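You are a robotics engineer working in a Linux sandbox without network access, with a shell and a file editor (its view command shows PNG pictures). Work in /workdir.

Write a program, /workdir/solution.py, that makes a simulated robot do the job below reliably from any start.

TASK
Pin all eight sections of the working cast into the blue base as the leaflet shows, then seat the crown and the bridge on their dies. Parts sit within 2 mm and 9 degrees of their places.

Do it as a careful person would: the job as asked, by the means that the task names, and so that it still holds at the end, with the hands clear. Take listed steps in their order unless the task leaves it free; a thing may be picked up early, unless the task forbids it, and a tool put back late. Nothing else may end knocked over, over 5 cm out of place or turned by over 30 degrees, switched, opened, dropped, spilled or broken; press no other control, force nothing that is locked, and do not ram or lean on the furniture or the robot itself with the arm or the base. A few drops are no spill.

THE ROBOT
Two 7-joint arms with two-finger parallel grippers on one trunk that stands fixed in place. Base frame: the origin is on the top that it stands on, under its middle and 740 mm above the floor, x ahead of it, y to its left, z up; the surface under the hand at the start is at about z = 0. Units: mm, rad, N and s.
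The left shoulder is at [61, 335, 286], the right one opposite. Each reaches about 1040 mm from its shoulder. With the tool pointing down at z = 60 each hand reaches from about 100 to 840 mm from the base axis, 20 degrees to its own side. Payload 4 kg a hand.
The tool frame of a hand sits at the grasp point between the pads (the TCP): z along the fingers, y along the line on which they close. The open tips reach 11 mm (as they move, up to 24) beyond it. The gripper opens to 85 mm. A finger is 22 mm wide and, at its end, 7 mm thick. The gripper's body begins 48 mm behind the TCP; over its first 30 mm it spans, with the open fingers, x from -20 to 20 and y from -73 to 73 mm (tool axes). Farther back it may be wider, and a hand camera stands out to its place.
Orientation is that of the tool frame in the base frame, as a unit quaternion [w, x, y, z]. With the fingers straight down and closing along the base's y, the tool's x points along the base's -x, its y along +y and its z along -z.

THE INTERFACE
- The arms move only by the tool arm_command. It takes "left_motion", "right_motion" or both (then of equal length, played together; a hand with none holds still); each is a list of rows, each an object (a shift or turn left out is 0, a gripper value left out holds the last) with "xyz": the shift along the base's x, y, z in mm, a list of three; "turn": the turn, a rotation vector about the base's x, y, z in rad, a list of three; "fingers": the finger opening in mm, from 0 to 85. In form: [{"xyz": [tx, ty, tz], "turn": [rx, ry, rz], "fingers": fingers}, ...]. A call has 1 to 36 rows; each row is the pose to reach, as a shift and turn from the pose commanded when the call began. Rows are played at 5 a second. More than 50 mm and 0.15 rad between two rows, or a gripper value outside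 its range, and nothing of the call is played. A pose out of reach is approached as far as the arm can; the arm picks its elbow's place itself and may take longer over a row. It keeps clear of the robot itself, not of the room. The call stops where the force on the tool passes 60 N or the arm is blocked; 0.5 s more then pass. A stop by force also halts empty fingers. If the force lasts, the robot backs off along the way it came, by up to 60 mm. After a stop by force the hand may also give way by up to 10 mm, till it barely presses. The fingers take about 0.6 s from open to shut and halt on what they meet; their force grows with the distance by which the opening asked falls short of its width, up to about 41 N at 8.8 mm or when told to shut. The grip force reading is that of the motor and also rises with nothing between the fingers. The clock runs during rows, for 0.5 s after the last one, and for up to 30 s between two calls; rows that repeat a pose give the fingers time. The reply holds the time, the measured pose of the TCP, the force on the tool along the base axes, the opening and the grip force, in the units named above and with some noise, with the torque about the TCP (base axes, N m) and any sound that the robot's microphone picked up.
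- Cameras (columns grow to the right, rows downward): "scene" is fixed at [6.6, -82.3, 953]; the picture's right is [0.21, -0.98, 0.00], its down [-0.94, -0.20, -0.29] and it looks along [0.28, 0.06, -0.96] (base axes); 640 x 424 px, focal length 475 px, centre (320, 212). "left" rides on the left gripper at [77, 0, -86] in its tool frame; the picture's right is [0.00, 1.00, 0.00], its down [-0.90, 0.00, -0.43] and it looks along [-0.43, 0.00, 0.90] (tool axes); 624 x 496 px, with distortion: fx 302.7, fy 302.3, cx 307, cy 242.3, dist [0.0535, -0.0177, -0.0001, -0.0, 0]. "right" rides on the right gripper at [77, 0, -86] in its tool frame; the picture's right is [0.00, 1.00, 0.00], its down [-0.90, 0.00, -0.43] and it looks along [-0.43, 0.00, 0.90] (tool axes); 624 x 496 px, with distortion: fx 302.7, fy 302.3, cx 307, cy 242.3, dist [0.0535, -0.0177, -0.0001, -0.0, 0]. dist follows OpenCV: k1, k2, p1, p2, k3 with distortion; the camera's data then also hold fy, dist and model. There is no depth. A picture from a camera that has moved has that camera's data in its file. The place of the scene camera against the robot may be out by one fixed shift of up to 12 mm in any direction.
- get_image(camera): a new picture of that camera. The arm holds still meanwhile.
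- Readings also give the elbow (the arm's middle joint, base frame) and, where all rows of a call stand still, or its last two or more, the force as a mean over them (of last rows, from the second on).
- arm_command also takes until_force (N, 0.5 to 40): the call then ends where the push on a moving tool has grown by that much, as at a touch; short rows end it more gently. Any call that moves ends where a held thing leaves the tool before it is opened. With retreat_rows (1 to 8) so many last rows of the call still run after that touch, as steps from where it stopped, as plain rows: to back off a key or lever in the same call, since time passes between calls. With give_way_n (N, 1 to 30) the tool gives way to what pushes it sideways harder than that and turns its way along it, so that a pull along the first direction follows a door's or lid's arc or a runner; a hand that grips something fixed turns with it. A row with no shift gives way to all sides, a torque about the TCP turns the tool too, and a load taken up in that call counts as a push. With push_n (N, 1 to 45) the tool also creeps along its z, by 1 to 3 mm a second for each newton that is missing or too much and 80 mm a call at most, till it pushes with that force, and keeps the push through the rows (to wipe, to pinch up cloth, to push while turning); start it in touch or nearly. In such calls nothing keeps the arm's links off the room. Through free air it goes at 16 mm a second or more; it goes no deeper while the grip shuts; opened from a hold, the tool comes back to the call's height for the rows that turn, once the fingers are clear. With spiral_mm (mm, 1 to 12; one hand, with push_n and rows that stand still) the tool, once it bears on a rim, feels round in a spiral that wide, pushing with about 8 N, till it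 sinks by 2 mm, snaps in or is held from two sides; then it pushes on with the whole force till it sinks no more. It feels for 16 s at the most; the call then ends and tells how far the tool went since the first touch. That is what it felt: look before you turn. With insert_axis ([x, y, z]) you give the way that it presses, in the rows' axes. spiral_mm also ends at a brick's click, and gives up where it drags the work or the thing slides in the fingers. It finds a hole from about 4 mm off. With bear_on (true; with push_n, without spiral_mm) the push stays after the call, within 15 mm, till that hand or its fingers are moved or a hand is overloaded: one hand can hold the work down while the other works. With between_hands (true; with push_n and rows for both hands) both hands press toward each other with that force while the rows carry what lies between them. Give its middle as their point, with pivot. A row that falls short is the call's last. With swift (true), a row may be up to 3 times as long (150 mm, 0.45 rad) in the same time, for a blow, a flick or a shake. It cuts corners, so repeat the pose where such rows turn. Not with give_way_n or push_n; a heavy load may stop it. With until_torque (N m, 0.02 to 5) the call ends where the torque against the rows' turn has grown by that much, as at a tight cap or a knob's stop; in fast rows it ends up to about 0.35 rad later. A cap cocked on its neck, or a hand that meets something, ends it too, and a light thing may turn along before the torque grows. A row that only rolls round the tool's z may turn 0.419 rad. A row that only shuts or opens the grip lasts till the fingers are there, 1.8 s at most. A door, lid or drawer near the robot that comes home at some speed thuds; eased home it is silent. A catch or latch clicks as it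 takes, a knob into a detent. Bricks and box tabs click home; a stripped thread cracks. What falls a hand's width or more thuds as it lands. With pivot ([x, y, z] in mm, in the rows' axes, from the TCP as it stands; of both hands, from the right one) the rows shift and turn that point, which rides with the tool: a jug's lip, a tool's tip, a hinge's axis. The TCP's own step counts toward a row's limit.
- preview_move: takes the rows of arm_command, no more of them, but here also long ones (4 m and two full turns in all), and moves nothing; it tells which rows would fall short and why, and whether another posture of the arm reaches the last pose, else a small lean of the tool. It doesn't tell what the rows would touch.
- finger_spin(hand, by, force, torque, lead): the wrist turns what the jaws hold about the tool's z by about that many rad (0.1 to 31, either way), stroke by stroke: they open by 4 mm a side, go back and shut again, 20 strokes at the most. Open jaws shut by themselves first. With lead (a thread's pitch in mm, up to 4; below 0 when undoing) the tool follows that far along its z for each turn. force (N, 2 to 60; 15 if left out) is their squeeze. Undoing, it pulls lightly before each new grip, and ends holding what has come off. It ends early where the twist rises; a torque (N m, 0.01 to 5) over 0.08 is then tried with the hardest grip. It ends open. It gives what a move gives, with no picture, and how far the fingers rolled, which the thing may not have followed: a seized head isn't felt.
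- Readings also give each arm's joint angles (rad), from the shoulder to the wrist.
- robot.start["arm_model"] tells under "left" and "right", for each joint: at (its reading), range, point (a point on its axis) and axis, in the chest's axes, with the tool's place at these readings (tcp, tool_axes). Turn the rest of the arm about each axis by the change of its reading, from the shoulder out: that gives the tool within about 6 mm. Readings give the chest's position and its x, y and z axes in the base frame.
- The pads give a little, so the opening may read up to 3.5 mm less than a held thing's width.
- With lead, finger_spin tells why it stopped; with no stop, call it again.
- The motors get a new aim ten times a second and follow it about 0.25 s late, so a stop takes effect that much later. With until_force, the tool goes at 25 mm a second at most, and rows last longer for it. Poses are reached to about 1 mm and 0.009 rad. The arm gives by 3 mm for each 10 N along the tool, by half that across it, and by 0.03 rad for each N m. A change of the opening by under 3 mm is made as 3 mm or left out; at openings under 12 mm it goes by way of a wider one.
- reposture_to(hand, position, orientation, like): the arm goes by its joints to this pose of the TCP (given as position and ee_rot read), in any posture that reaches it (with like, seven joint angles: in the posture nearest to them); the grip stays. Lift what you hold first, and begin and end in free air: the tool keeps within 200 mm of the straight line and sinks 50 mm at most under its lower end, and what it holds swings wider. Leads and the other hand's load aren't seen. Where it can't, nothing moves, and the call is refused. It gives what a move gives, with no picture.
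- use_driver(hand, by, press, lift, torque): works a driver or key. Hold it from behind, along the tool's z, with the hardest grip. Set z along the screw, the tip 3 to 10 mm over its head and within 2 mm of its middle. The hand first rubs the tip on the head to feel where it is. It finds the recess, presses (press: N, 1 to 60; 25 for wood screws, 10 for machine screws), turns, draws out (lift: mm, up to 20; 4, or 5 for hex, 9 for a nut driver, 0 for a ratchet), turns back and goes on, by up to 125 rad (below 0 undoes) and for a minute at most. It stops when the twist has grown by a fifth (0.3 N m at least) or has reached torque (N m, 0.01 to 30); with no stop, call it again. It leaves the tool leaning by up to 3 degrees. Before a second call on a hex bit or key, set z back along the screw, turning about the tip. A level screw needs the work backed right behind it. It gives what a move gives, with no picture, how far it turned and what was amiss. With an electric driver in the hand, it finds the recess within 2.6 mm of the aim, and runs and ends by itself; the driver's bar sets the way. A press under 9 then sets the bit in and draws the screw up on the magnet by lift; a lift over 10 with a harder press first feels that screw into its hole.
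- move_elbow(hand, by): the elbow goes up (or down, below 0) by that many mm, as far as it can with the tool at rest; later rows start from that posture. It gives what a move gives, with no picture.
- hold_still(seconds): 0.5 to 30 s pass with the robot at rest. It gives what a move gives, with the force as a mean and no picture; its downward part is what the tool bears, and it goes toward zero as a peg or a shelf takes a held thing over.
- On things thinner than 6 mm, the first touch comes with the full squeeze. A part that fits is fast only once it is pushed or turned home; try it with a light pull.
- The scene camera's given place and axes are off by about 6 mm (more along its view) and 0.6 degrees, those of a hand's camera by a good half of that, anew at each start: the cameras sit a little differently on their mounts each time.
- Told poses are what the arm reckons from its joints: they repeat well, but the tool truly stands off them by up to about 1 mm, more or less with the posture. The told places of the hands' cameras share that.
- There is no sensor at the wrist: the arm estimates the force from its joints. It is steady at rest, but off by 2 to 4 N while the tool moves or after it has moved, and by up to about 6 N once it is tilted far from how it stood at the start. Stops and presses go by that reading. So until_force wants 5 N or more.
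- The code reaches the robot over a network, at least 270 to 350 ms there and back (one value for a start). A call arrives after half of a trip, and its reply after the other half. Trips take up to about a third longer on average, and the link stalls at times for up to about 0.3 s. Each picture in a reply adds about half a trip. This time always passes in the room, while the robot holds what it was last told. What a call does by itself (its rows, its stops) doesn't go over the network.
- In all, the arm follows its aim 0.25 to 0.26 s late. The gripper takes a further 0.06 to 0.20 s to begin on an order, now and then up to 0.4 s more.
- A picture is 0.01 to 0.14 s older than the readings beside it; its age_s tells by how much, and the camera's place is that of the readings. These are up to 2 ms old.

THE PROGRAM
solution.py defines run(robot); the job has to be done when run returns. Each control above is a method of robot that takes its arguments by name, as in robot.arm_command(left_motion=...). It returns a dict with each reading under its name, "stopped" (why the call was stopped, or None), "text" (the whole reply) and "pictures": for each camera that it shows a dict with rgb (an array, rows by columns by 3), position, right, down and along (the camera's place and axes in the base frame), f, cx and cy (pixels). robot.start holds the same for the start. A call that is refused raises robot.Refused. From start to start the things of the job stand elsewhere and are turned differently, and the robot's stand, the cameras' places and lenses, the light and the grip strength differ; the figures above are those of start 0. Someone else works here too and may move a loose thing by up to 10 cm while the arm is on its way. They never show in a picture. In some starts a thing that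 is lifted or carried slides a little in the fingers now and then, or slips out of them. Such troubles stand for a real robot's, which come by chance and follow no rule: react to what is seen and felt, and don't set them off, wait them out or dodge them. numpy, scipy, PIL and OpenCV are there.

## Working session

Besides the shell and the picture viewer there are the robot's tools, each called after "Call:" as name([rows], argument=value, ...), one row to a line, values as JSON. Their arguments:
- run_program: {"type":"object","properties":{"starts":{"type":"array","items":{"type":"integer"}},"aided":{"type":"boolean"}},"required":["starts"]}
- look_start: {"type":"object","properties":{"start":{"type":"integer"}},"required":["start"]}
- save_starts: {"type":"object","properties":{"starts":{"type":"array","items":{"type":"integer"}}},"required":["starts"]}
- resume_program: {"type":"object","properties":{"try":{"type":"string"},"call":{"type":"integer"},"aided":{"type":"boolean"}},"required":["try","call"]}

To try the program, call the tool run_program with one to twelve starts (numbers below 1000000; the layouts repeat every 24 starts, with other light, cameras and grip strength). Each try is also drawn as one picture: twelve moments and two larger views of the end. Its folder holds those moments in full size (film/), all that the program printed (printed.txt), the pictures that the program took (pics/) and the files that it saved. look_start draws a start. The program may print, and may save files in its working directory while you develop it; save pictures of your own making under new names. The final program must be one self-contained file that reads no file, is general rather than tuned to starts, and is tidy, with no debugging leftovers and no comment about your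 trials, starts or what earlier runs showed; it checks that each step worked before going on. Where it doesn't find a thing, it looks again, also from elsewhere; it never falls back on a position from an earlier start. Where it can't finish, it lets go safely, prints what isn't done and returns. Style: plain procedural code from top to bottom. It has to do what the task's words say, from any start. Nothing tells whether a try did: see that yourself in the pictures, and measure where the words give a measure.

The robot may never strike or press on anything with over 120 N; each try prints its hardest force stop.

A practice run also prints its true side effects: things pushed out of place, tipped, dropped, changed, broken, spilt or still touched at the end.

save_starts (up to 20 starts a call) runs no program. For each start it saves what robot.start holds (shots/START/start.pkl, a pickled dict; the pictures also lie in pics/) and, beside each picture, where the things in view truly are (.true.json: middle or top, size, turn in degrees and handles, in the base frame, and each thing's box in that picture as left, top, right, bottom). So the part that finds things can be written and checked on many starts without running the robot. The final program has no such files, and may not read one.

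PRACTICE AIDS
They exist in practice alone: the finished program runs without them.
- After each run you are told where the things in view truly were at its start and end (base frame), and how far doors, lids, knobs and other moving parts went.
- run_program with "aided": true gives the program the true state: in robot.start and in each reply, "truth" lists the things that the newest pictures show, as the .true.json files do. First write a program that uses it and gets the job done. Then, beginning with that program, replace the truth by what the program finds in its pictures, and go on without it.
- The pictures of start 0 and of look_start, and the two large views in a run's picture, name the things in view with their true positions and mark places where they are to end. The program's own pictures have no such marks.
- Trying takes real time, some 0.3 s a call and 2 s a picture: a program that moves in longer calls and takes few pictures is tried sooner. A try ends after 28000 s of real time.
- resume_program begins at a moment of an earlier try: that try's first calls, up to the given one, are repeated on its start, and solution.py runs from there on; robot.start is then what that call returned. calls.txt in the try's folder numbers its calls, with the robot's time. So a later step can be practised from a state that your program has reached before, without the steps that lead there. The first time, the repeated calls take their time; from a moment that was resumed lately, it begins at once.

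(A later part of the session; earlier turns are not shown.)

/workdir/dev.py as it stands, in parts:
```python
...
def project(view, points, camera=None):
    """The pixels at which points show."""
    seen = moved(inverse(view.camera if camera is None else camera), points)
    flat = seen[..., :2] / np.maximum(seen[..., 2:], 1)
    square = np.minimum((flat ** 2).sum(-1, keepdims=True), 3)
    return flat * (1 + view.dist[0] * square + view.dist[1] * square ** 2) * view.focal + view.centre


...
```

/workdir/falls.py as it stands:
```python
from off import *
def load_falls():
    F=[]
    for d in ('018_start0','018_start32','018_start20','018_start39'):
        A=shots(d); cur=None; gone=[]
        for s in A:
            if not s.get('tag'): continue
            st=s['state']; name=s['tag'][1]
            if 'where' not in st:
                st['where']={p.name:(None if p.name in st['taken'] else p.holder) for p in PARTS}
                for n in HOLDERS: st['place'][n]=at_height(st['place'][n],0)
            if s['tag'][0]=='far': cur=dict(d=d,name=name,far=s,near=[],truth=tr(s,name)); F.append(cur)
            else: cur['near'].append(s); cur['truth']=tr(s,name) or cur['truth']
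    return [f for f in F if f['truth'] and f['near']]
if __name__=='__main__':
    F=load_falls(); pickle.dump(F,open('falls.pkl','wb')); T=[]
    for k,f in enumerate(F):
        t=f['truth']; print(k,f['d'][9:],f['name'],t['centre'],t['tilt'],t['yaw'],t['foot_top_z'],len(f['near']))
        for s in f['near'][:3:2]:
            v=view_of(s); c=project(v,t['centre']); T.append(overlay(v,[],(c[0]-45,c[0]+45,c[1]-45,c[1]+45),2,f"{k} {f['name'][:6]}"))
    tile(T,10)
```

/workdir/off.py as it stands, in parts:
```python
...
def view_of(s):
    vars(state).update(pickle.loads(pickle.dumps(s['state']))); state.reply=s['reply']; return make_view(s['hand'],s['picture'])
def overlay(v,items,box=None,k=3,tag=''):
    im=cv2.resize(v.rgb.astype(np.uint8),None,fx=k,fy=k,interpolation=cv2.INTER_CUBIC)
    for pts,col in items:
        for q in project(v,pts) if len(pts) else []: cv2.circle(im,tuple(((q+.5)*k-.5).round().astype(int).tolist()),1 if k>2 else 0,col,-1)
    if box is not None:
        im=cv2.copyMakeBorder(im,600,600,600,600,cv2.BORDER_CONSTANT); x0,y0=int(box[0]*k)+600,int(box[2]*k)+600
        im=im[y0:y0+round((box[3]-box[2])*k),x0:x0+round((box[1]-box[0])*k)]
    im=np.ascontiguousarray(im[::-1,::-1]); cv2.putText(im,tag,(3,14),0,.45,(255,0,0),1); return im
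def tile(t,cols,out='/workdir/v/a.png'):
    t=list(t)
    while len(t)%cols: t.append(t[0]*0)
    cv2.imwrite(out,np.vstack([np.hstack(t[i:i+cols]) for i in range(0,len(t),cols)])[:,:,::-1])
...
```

View /workdir/v/a.png

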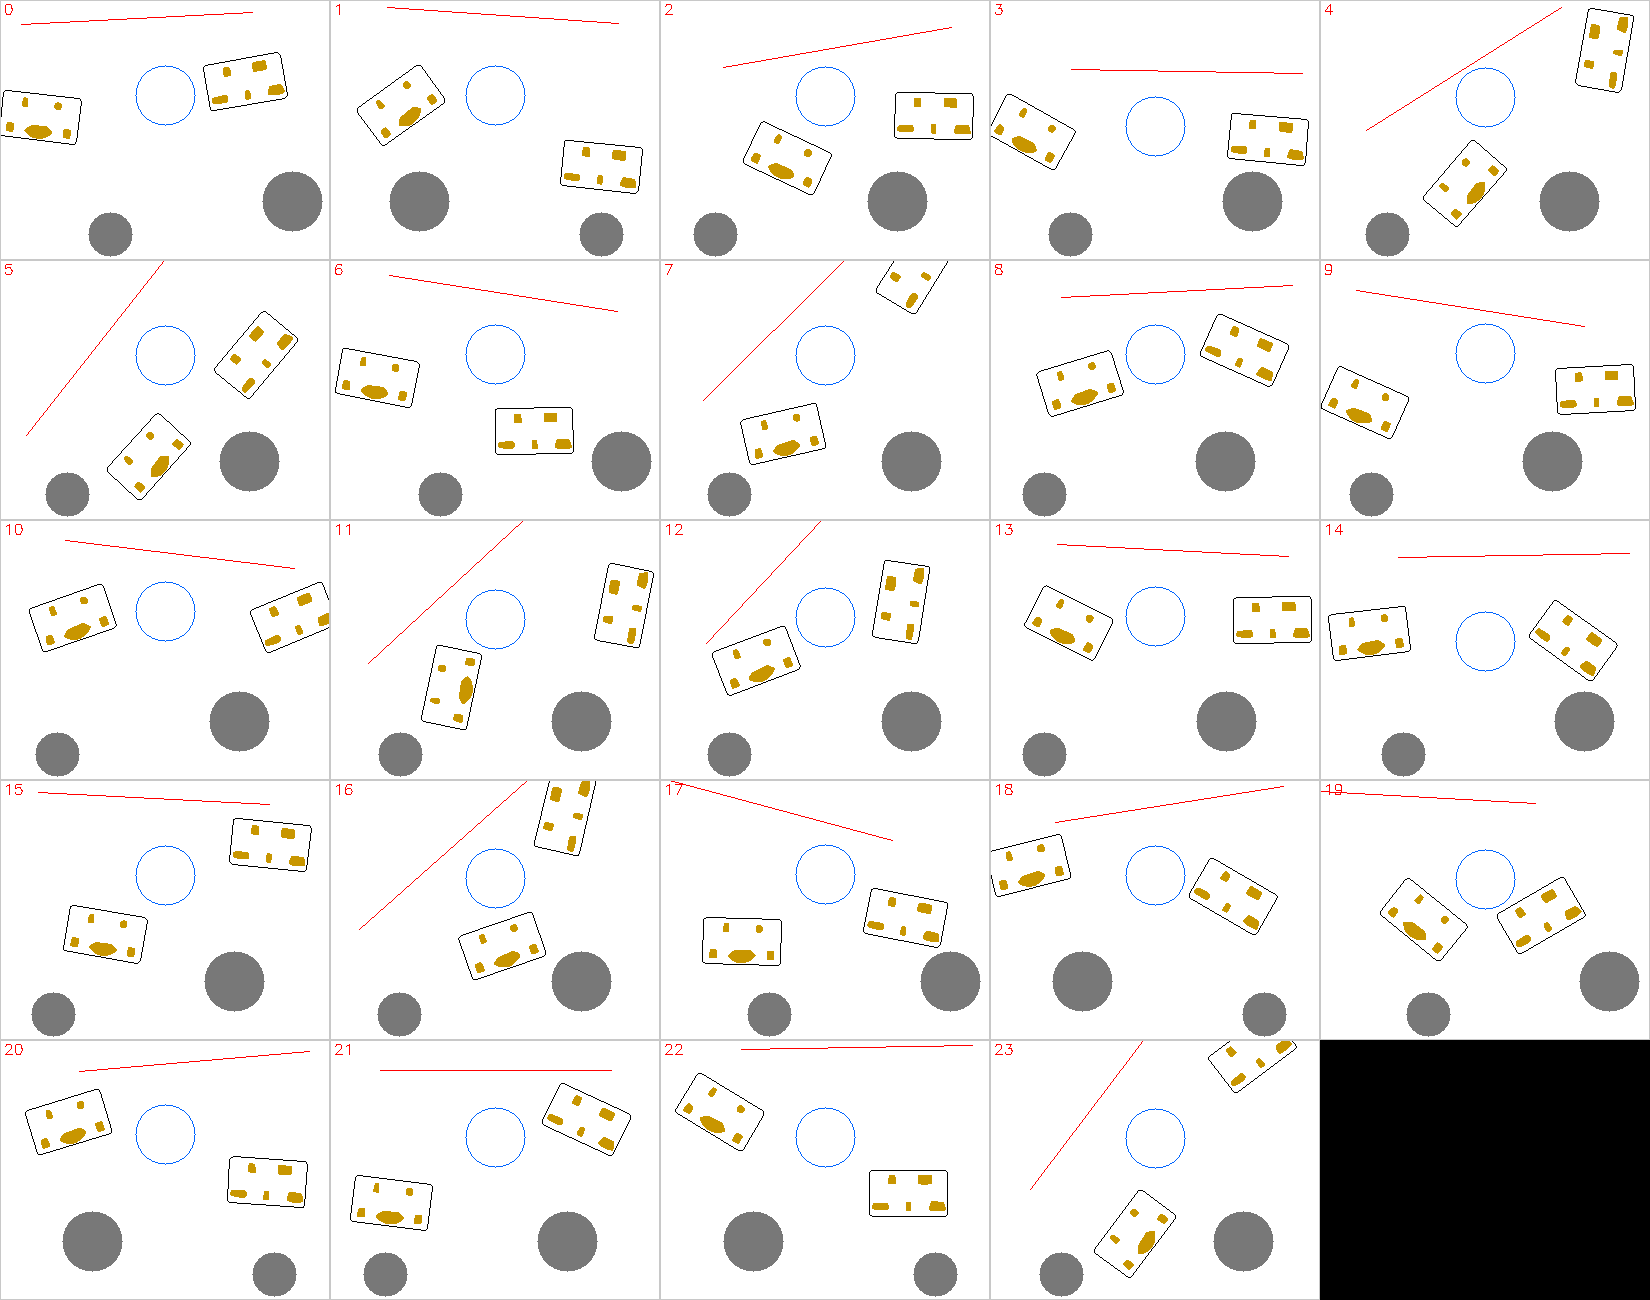

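```bash
cd /workdir && python summ.py 023; python summ.py 022; grep -h sitting runs/02[23]*/log.txt | cut -c16- | sort | awk '{printf "%s | ", $0} NR%4==0{print ""}' | sed 's/ section//g; s/0\././g' | cut -c1-220; cat exp/drag.py
```

```text
25  |two-:l 0.4 |sing:r 0.7 |thre:r 1.5 |inci:r 0.9 |blue:r 1.2 |toot:rrllll |gree:r 2.1 SIT(0.68,0.67) |red :r 4.5 |brid:r SLIP <LOST or not picked None> |crow:r 1.6 677.7 58
26  |two-:l 0.3 |sing:l 0.9 |thre:l 1.3 |inci:l 18.5 H(1.0,0.0,-3°) felt2.5 H(-2.0,-0.0,0°) 1.4 |blue:l 1.0 |toot:l H(1.0,-0.1,-2°) felt3.3 H(-2.1,0.0,0°) 2.8 |gree:l 4.6 |red :l 5.7 SIT(0.6,0.83) |brid: |crow:l 2.1 SIT(0.34,0.41) 531.5 47
28  |two-:r SLIP <LOST or not picked None> |sing:l 0.7 |thre:r 0.7 |inci:l H(2.1,0.1,-3°) felt4.4 H(-2.0,-0.2,3°) 15.7 3.1 |blue:l 15.5 15.6 H(-0.5,-0.4,-3°) 16.1 1.1 |toot:r 12.1 H(-0.1,-0.4,-3°) 0.9 |gree:l 0.6 |red :l H(1.2,-0.3,-2°) felt2.9 H(-1.1,0.3,3°) 0.2 SIT(0.46,0.64) |brid:r 1.3 |crow:l <LOST or not picked None> SLIP 827.7 56
29  |two-:r H(1.6,0.0,-0°) felt3.2 H(-1.6,-0.2,3°) 0.1 |sing:l 0.2 |thre:l 0.7 |inci:l 0.6 |blue:l 0.7 |toot:l 5.0 |gree:l 5.1 SIT(0.55,0.53) |red :l 4.7 |brid:l 1.1 |crow:l SLIP <LOST or not picked None> 677.1 53
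30  |two-:l LOC(10,1;0.81) 0.5 |sing:l 0.3 |thre:l 13.1 11.2 12.7 12.4 12.8 12.2 12.1 10.6 <STILL HOLDING> 6.5l 8.7 |inci:l 0.9 |blue:l 0.6 |toot:l H(-0.7,-0.1,-2°) 5.0 |gree:r 5.0 SIT(0.48,0.56) |red :l 4.6 SIT(0.56,0.61) |brid:l 1.7 |crow:l 1.2 815.3 67
31  |two-:r 1.0 |sing:l 0.8 |thre:r 0.3 |inci:l 0.5 |blue:l 15.9 1.2 |toot:r 5.6 |gree:l 4.9 |red :l 5.5 SIT(0.54,0.53) |brid:l 1.6 SIT(0.53,0.6) |crow:l 1.8 751.0 55
32  |two-:l 0.1 |sing:l 0.1 |thre:l 4.2 |inci:l 0.7 |blue:l 0.4 |toot:l 5.2 |gree:l 4.9 |red :l 5.8 |brid:l SLIP <LOST or not picked None> |crow:l 1.2 532.7 38
34  |two-:r 0.7 |sing:r H(-0.2,-0.0,-3°) 1.3 |thre:r 0.7 |inci:l 1.0 |blue:l 16.4 1.4 |toot:l 6.1 |gree:l 5.2 |red :l 5.4 SIT(0.59,0.6) |brid:l 2.3 SIT(0.48,0.51) |crow:l 1.9 SIT(0.38,0.5) 668.6 56
35  |two-:r 0.6 |sing:ll 0.1 |thre:rr 0.1 |inci:l 0.5 |blue:l 0.5 |toot:r 1.9 |gree:l 4.6 |red :l 5.0 |brid:r 2.0 |crow:r <LOST or not picked None> SLIP 765.0 59
36  |two-:l 0.7 |sing:l H(-0.6,-0.0,-3°) -0.1 |thre:l 1.0 |inci:l 0.2 |blue:l 0.6 |toot:l 5.8 |gree:l 4.7 |red :ll H(-0.7,0.1,-3°) 5.3 |brid:l 1.7 |crow:l 1.0 570.6 56
37  |two-:r 0.8 |sing:r 0.7 SIT(0.48,0.49) |thre:llll |inci:l 0.9 |blue:l 16.3 1.2 |toot:l H(0.2,-0.2,-2°) 6.8 |gree:l 5.5 SIT(0.51,0.61) |red :l 1.2 |brid:l 2.3 SIT(0.46,0.51) |crow:l <LOST or not picked None> SLIP 637.1 57
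39  |two-:r SLIP <LOST or not picked None> |sing:l 0.5 |thre:r 0.1 |inci:l 2.3 |blue:l 16.0 H(2.7,-0.0,-0°) felt8.9 2.6 |toot:l 15.4 3.4 |gree:l H(1.1,-0.0,-0°) 17.7 17.4 17.6 17.5 8.0 |red :r 5.2 |brid:l 2.0 |crow:l 2.1 847.5 57
24  |two-:l LOC(-1,-0;0.52) LOC(0,-1;0.42) LOC(1,-1;0.37) LOC(0,-1;0.47) LOC(1,-1;0.4) LOC(1,-1;0.35) LOC(-0,1;0.52) LOC(0,-1;0.47) LOC(-0,-1;0.4) LOC(-0,-1;0.39) LOC(-0,-1;0.48) LOC(0,-1;0.44) LOC(0,-1;0.35) LOC(-0,-1;0.47) LOC(0,-1;0.43) LOC(0,-1;0.42) LOC(-0,-1;0.51) LOC(1,-1;0.4) LOC(1,-1;0.37) LOC(-0,-1;0.46) LOC(0,-1;0.47) 0.6 |sing:l 1.1 |thre:l LOC(0,0;0.51) 0.3 |inci:r 1.1 |blue:r -0.5 |toot:l H(-0.1,-0.3,-6°) felt1.0 10.9 10.6 4.3 |gree:r 6.4 |red :r 4.6 |brid:r 1.1 SIT(0.43,0.36) |crow:r 0.8 734.6 52
blue die [.6  .3  .3  .42 .32] | blue die [.67 .32 .26 .32 .23] | blue die [.71 .32 .24 .27 .25] | blue die [.71 .39 .46 .3  .31] | 
blue die [.73 .41 .5  .41 .37] | blue die [.75 .32 .25 .29 .23] | blue die [.78 .45 .55 .42 .33] | blue die [.79 .43 .48 .31 .27] | 
blue die [.8  .43 .48 .26 .23] | blue die [.8  .45 .48 .33 .32] | blue die [.81 .39 .49 .34 .32] | blue die [.82 .39 .5  .37 .3 ] | 
blue die [.84 .47 .47 .31 .32] | bridge [.43 .36 .32 .29 .2 ] | bridge [.46 .51 .26 .34 .28] | bridge [.48 .51 .25 .37 .2 ] | 
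bridge [.52 .34 .38 .33 .2 ] | bridge [.53 .6  .35 .38 .28] | bridge [.61 .34 .28 .24 .23] | bridge [.64 .37 .35 .34 .21] | 
bridge [.72 .29 .43 .26 .21] | bridge [.75 .3  .38 .29 .24] | bridge [.78 .31 .2  .25 .37] | crown [.34 .41 .33 .32 .21] | 
crown [.38 .43 .31 .5  .35] | crown [.58 .43 .35 .4  .33] | crown [.61 .4  .37 .38 .31] | crown [.67 .43 .28 .25 .35] | 
crown [.68 .38 .37 .36 .36] | crown [.68 .41 .27 .44 .3 ] | crown [.68 .42 .35 .27 .33] | crown [.71 .33 .31 .2  .27] | 
green die [.48 .56 .38 .56 .38] | green die [.51 .36 .39 .61 .36] | green die [.55 .47 .46 .53 .26] | green die [.57 .39 .35 .28 .28] | 
green die [.6  .45 .44 .34 .3 ] | green die [.62 .42 .39 .48 .3 ] | green die [.62 .43 .29 .28 .3 ] | green die [.63 .56 .4  .32 .28] | 
green die [.67 .5  .4  .28 .28] | green die [.68 .44 .34 .24 .2 ] | green die [.68 .67 .32 .36 .39] | green die [.69 .47 .48 .54 .36] | 
green die [.69 .53 .47 .3  .3 ] | incisor [.48 .23 .17 .15 .11] | incisor [.52 .2  .19 .13 .11] | incisor [.57 .26 .26 .19 .14] | 
incisor [.58 .27 .14 .13 .1 ] | incisor [.6  .32 .21 .18 .16] | incisor [.61 .35 .22 .2  .16] | incisor [.65 .35 .23 .18 .1 ] | 
incisor [.66 .42 .23 .24 .17] | incisor [.68 .38 .27 .19 .2 ] | incisor [.68 .42 .25 .19 .15] | incisor [.68 .42 .26 .25 .2 ] | 
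incisor [.69 .38 .2  .2  .15] | incisor [.72 .31 .26 .21 .2 ] | red die [.46 .64 .4  .46 .38] | red die [.47 .35 .38 .31 .22] | 
red die [.54 .53 .44 .46 .43] | red die [.55 .42 .4  .28 .37] | red die [.56 .61 .38 .55 .37] | red die [.59 .43 .43 .52 .38] | 
red die [.59 .6  .49 .48 .59] | red die [.6  .83 .54 .7  .54] | red die [.64 .43 .39 .51 .32] | red die [.65 .47 .46 .54 .29] | 
red die [.68 .49 .4  .49 .46] | red die [.7  .46 .39 .53 .41] | red die [.72 .62 .37 .38 .39] | single molar [.48 .49 .42 .33 .32] | 
single molar [.57 .39 .36 .31 .27] | single molar [.59 .41 .38 .31 .16] | single molar [.66 .48 .43 .39 .27] | single molar [.69 .47 .45 .4  .34] | 
single molar [.7  .42 .44 .36 .3 ] | single molar [.71 .51 .36 .36 .19] | single molar [.73 .52 .43 .37 .37] | single molar [.76 .46 .45 .37 .26] | 
single molar [.76 .47 .44 .38 .34] | single molar [.77 .43 .43 .32 .23] | single molar [.78 .47 .45 .36 .23] | single molar [.82 .59 .45 .38 .33] | 
three-tooth [.58 .44 .3  .25 .17] | three-tooth [.63 .45 .33 .27 .2 ] | three-tooth [.64 .54 .45 .4  .33] | three-tooth [.65 .54 .43 .38 .32] | 
three-tooth [.69 .34 .27 .2  .2 ] | three-tooth [.71 .65 .31 .38 .33] | three-tooth [.73 .33 .26 .3  .29] | three-tooth [.73 .36 .26 .22 .26] | 
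three-tooth [.77 .35 .3  .25 .24] | three-tooth [.79 .35 .21 .18 .16] | three-tooth [.81 .35 .26 .23 .17] | three-tooth [.83 .45 .3  .22 .2 ] | 
three-tooth [.84 .37 .32 .26 .24] | toothless [.6  .51 .43 .23 .2 ] | toothless [.77 .45 .45 .45 .25] | toothless [.8  .49 .46 .27 .28] | 
toothless [.83 .42 .36 .34 .2 ] | toothless [.85 .46 .45 .37 .26] | toothless [.87 .39 .46 .4  .34] | toothless [.88 .25 .29 .32 .38] | 
toothless [.88 .29 .44 .44 .33] | toothless [.88 .46 .47 .28 .32] | toothless [.9  .36 .42 .38 .31] | toothless [.9  .46 .38 .45 .17] | 
toothless [.93 .34 .39 .47 .29] | two-molar [.54 .44 .41 .32 .21] | two-molar [.63 .6  .47 .28 .21] | two-molar [.66 .42 .38 .32 .26] | 
two-molar [.68 .48 .48 .34 .3 ] | two-molar [.69 .42 .43 .41 .3 ] | two-molar [.71 .42 .47 .45 .28] | two-molar [.73 .4  .44 .46 .38] | 
two-molar [.73 .45 .48 .46 .34] | two-molar [.76 .51 .51 .32 .37] | two-molar [.78 .47 .55 .42 .29] | two-molar [.79 .48 .42 .39 .34] | 
def _run(robot):
    begin(robot); survey(); map_obstacles()
    hand='right'; calibrate(hand); rng=np.random.default_rng(0); R=[]
    fingers(hand,14)
    for k in range(36):
        p=PARTS[k%10]; goal=min([shift(z=50)@home(p,'base')@turn(z=a)@DOWN for a in (0,np.pi)],key=lambda g:strain(hand,[g]))
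        if not np.isfinite(strain(hand,[goal])) or not travel(hand,shift(z=30)@goal): continue
        e0=(tool(hand)-goal)[:2,3]
        lower(hand,shift(z=15)@goal,step=2); e1=(tool(hand)-goal)[:2,3]
        c=(0,1,0.7)[k%3]
        lower(hand,shift(*-c*e1,4)@goal,step=1); e2=(tool(hand)-goal)[:2,3]
        lower(hand,shift(*-c*e1,-5)@goal,step=1); e3=(tool(hand)-goal)[:2,3]
        R.append(np.r_[c,e0,e1,e2,e3])
    R=np.array(R); np.save('R.npy',R)
    name='right holder'
    for force,d in (8,(30,0)),(20,(-20,20)),(12,(0,-25)):
        fingers(hand,70)
        def spot(): return min([state.place[name]@shift(-3,14,HOLDER_TOP+24)@turn(z=a)@DOWN for a in np.radians(range(0,360,90))],key=lambda g:strain(hand,[g]))
        travel(hand,shift(z=95)@spot()); locate(look(hand),name); fingers(hand,0); g=spot()
        travel(hand,shift(z=40)@g); trace('left',lower(hand,shift(z=-3)@g))
        send(hand,steps_to(state.aim[hand],shift(*d)@state.aim[hand],3),push_n=force); trace(state.reply['text'][:300])
        state.aim[hand]=tool(hand); move(hand,[shift(z=95)@tool(hand)]); fingers(hand,70)
        b=state.place[name]; locate(look(hand),name); trace('DRAG',force,d,(state.place[name]-b)[:2,3],np.degrees(yaw_of(state.place[name])-yaw_of(b)))
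```

```bash
cd /workdir && python falls.py && python - <<'E'
import pickle
F=pickle.load(open('falls.pkl','rb')); print(F[0]['truth'])
E
```

```text
0 0 toothless section [186.0, -249.0, 7.0] 90 -71.0 [0.0, 15.0] 3
1 0 green die [207.0, -9.0, 6.0] 90 83.0 [-1.0, 12.0] 3
2 0 bridge [250.0, -164.0, 4.0] 176 -177.0 [-1.0, 10.0] 3
3 0 incisor section [93.0, 43.0, 11.0] 104 119.0 [-7.0, 28.0] 3
4 0 red die [245.0, -134.0, 70.0] 115 145.0 [57.0, 84.0] 3
5 0 crown [342.0, -109.0, 4.0] 180 -55.0 [0.0, 8.0] 3
6 0 two-molar section [258.0, -255.0, 26.0] 101 180.0 [16.0, 36.0] 3
7 0 single molar section [215.0, 35.0, 8.0] 101 98.0 [-2.0, 18.0] 3
8 0 blue die [105.0, -201.0, 4.0] 90 -88.0 [-1.0, 9.0] 2
9 32 crown [239.0, -113.0, 22.0] 0 -103.0 [18.0, 26.0] 3
10 32 blue die [249.0, -208.0, 69.0] 90 -44.0 [62.0, 77.0] 3
11 32 green die [219.0, -146.0, 5.0] 90 -44.0 [-1.0, 12.0] 3
12 32 incisor section [92.0, -75.0, 10.0] 109 -160.0 [-8.0, 28.0] 3
13 20 blue die [285.0, 396.0, 22.0] 90 44.0 [17.0, 27.0] 3
14 20 toothless section [179.0, 51.0, 25.0] 90 -164.0 [18.0, 33.0] 3
15 20 crown [286.0, 307.0, 22.0] 0 -100.0 [18.0, 26.0] 3
16 20 three-tooth section [238.0, 109.0, 12.0] 90 43.0 [-4.0, 28.0] 3
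17 20 two-molar section [204.0, 19.0, 35.0] 0 -76.0 [18.0, 52.0] 3
18 20 bridge [289.0, 118.0, 4.0] 0 119.0 [0.0, 9.0] 3
19 20 incisor section [251.0, 365.0, 26.0] 0 -76.0 [7.0, 44.0] 3
20 39 crown [187.0, -150.0, 4.0] 0 152.0 [0.0, 8.0] 3
21 39 incisor section [137.0, -202.0, 11.0] 104 12.0 [-7.0, 28.0] 3
22 39 bridge [208.0, -257.0, 4.0] 176 114.0 [-1.0, 10.0] 2
23 39 blue die [190.0, -173.0, 4.0] 90 -180.0 [-1.0, 9.0] 3
24 39 toothless section [225.0, -261.0, 4.0] 90 -177.0 [-1.0, 9.0] 2
25 39 two-molar section [334.0, -238.0, 7.0] 90 114.0 [0.0, 15.0] 3
26 39 red die [259.0, -212.0, 69.0] 90 -176.0 [62.0, 77.0] 3
{'name': 'toothless section', 'centre': [186.0, -249.0, 7.0], 'size': [8.0, 15.0, 26.0], 'yaw': -71.0, 'tilt': 90, 'foot_top_z': [0.0, 15.0]}
```

View /workdir/v/a.png

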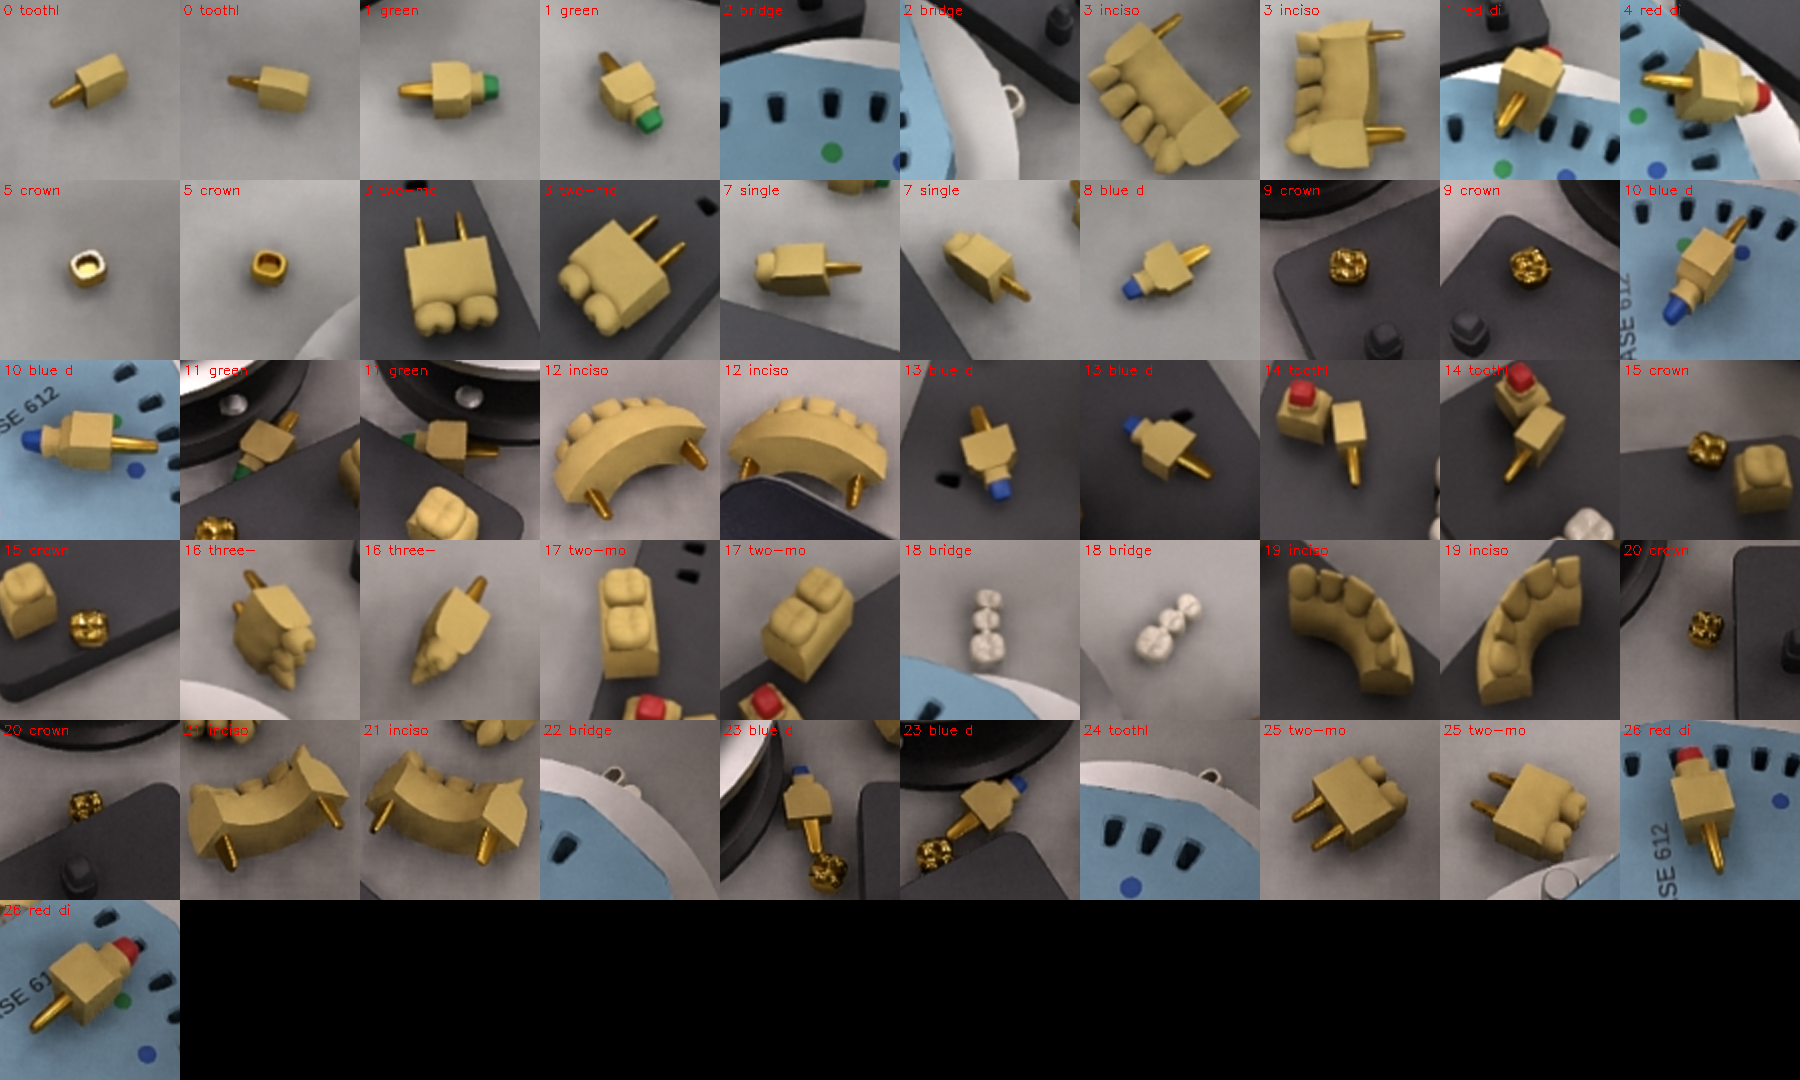

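```bash
cd /workdir && cp -r src old/src_ctx5 && cat > t19.py <<'E'
from off import *
F=pickle.load(open('falls.pkl','rb'))
def sh(rgb):
    logs = np.log(cv2.GaussianBlur(rgb, (0, 0), 0.7) + 12)
    light = logs.mean(2)
    bright = light > np.percentile(light, 70)
    logs = logs - np.median(logs[bright], 0)
    light = logs.mean(2); warm = logs[..., 0] - logs[..., 2]
    vivid = np.maximum(warm / 0.35, np.ptp(logs, axis=2) / 0.8)
    pale = np.minimum(cv2.morphologyEx(light, cv2.MORPH_TOPHAT, np.ones((35, 35))), light + 0.1) / 0.12 * (np.abs(warm) < 0.2)
    return vivid, pale
T=[]
for k in (1,2,4,5,9,10,11,13,18,22,23,26):
    f=F[k]
    for s in (f['far'],f['near'][0],f['near'][-1]):
        v=view_of(s); c=project(v,f['truth']['centre']); b=(c[0]-40,c[0]+40,c[1]-40,c[1]+40)
        T.append(overlay(v,[],b,2,str(k))); m=sh(v.rgb)[f['name']=='bridge']
        v.rgb=np.repeat(((m>1)*155+np.clip(m,0,1)*100)[...,None],3,2); T.append(overlay(v,[],b,2,''))
tile(T,12)
E
python t19.py
```

```text
(no output)
```

View /workdir/v/a.png

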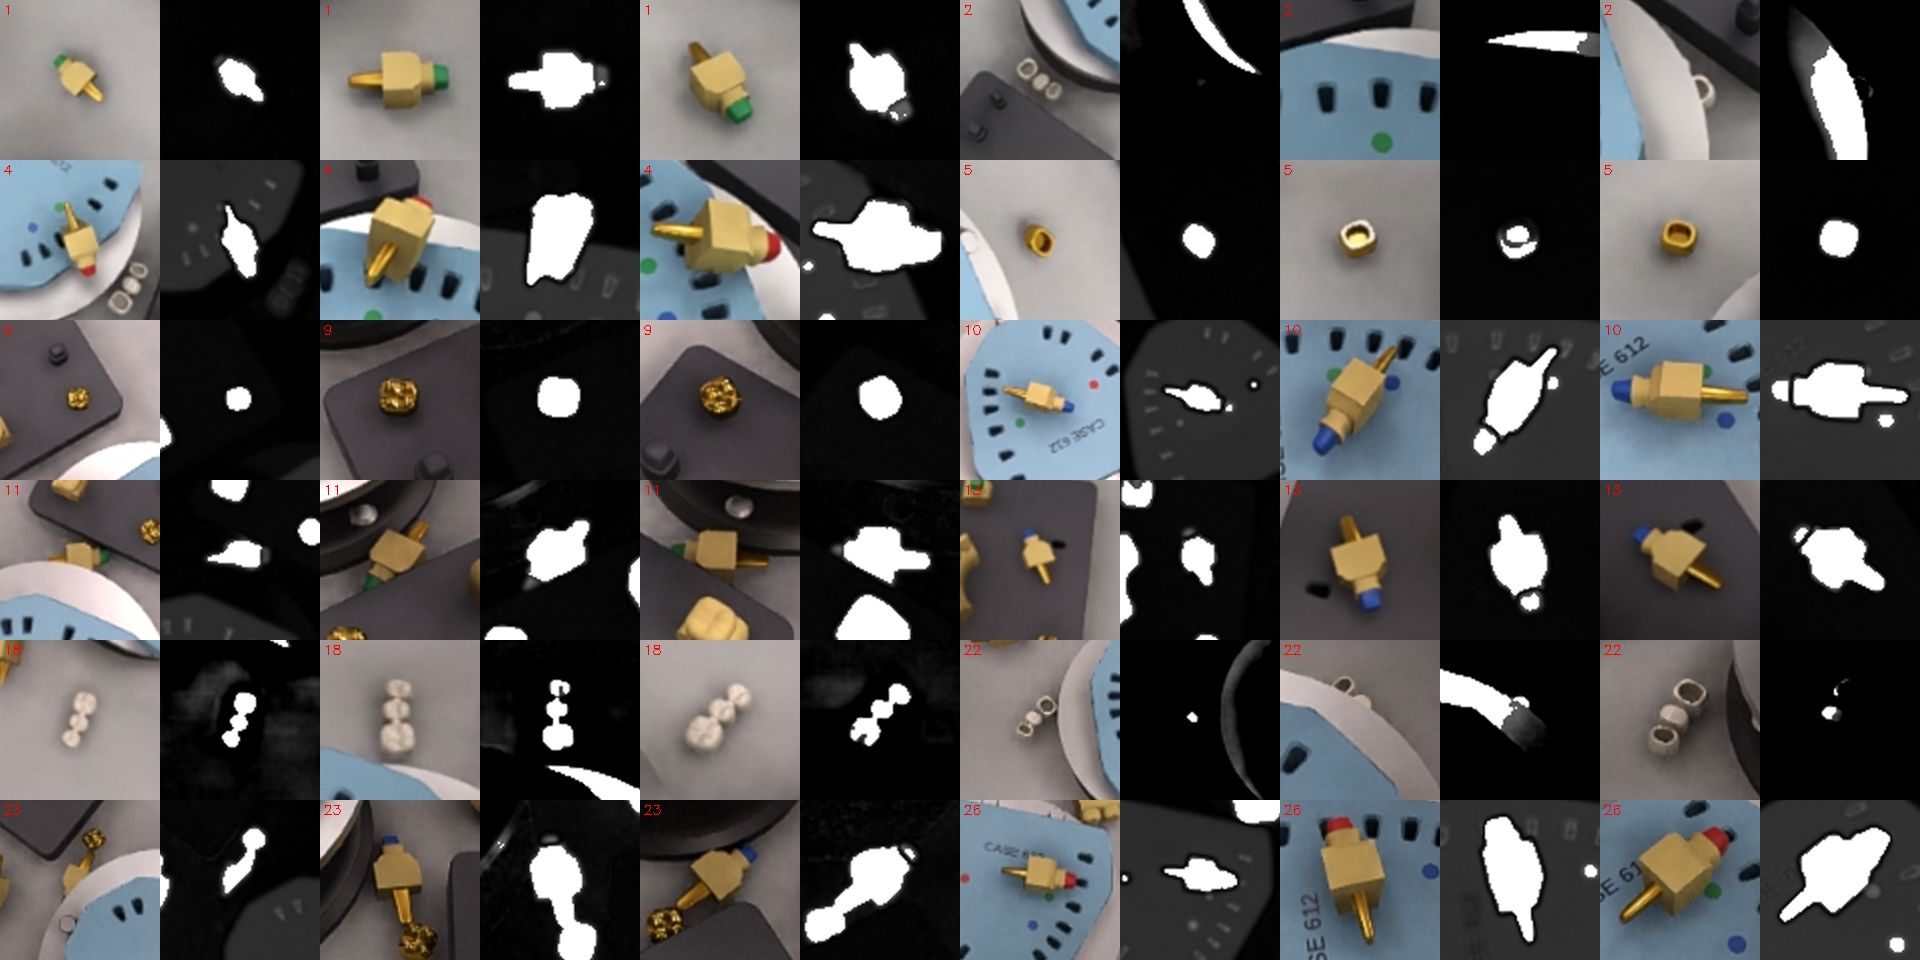

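```bash
cd /workdir && cat > t19.py <<'E'
from off import *
F=pickle.load(open('falls.pkl','rb'))
def sh(rgb):
    logs = np.log(cv2.GaussianBlur(rgb, (0, 0), 1.0) + 12)
    light = logs.mean(2)
    bright = light > np.percentile(light, 70)
    logs = logs - np.median(logs[bright], 0)
    light = logs.mean(2); warm = logs[..., 0] - logs[..., 2]
    w=warm-cv2.morphologyEx(cv2.GaussianBlur(np.maximum(warm,-0.03),(0,0),2),cv2.MORPH_OPEN,np.ones((35,35)))
    return warm/0.12, w/0.12, cv2.morphologyEx(light, cv2.MORPH_TOPHAT, np.ones((15, 15)))/0.2
T=[]
L=[(F[k]['truth']['centre'],s) for k in (2,18,22) for s in [F[k]['far']]+F[k]['near'][-1:]]+[(F[2]['truth']['centre'],F[4]['far']),(F[2]['truth']['centre'],F[5]['far']),(F[22]['truth']['centre'],F[24]['far']),(F[22]['truth']['centre'],F[25]['far'])]
for c,s in L:
    v=view_of(s); c=project(v,c); b=(c[0]-55,c[0]+55,c[1]-55,c[1]+55)
    T.append(overlay(v,[],b,2,''))
    for m in sh(v.rgb):
        v.rgb=np.repeat((np.clip(m,0,1)*255)[...,None],3,2); T.append(overlay(v,[],b,2,''))
tile(T,8)
E
python t19.py
```

```text
(no output)
```

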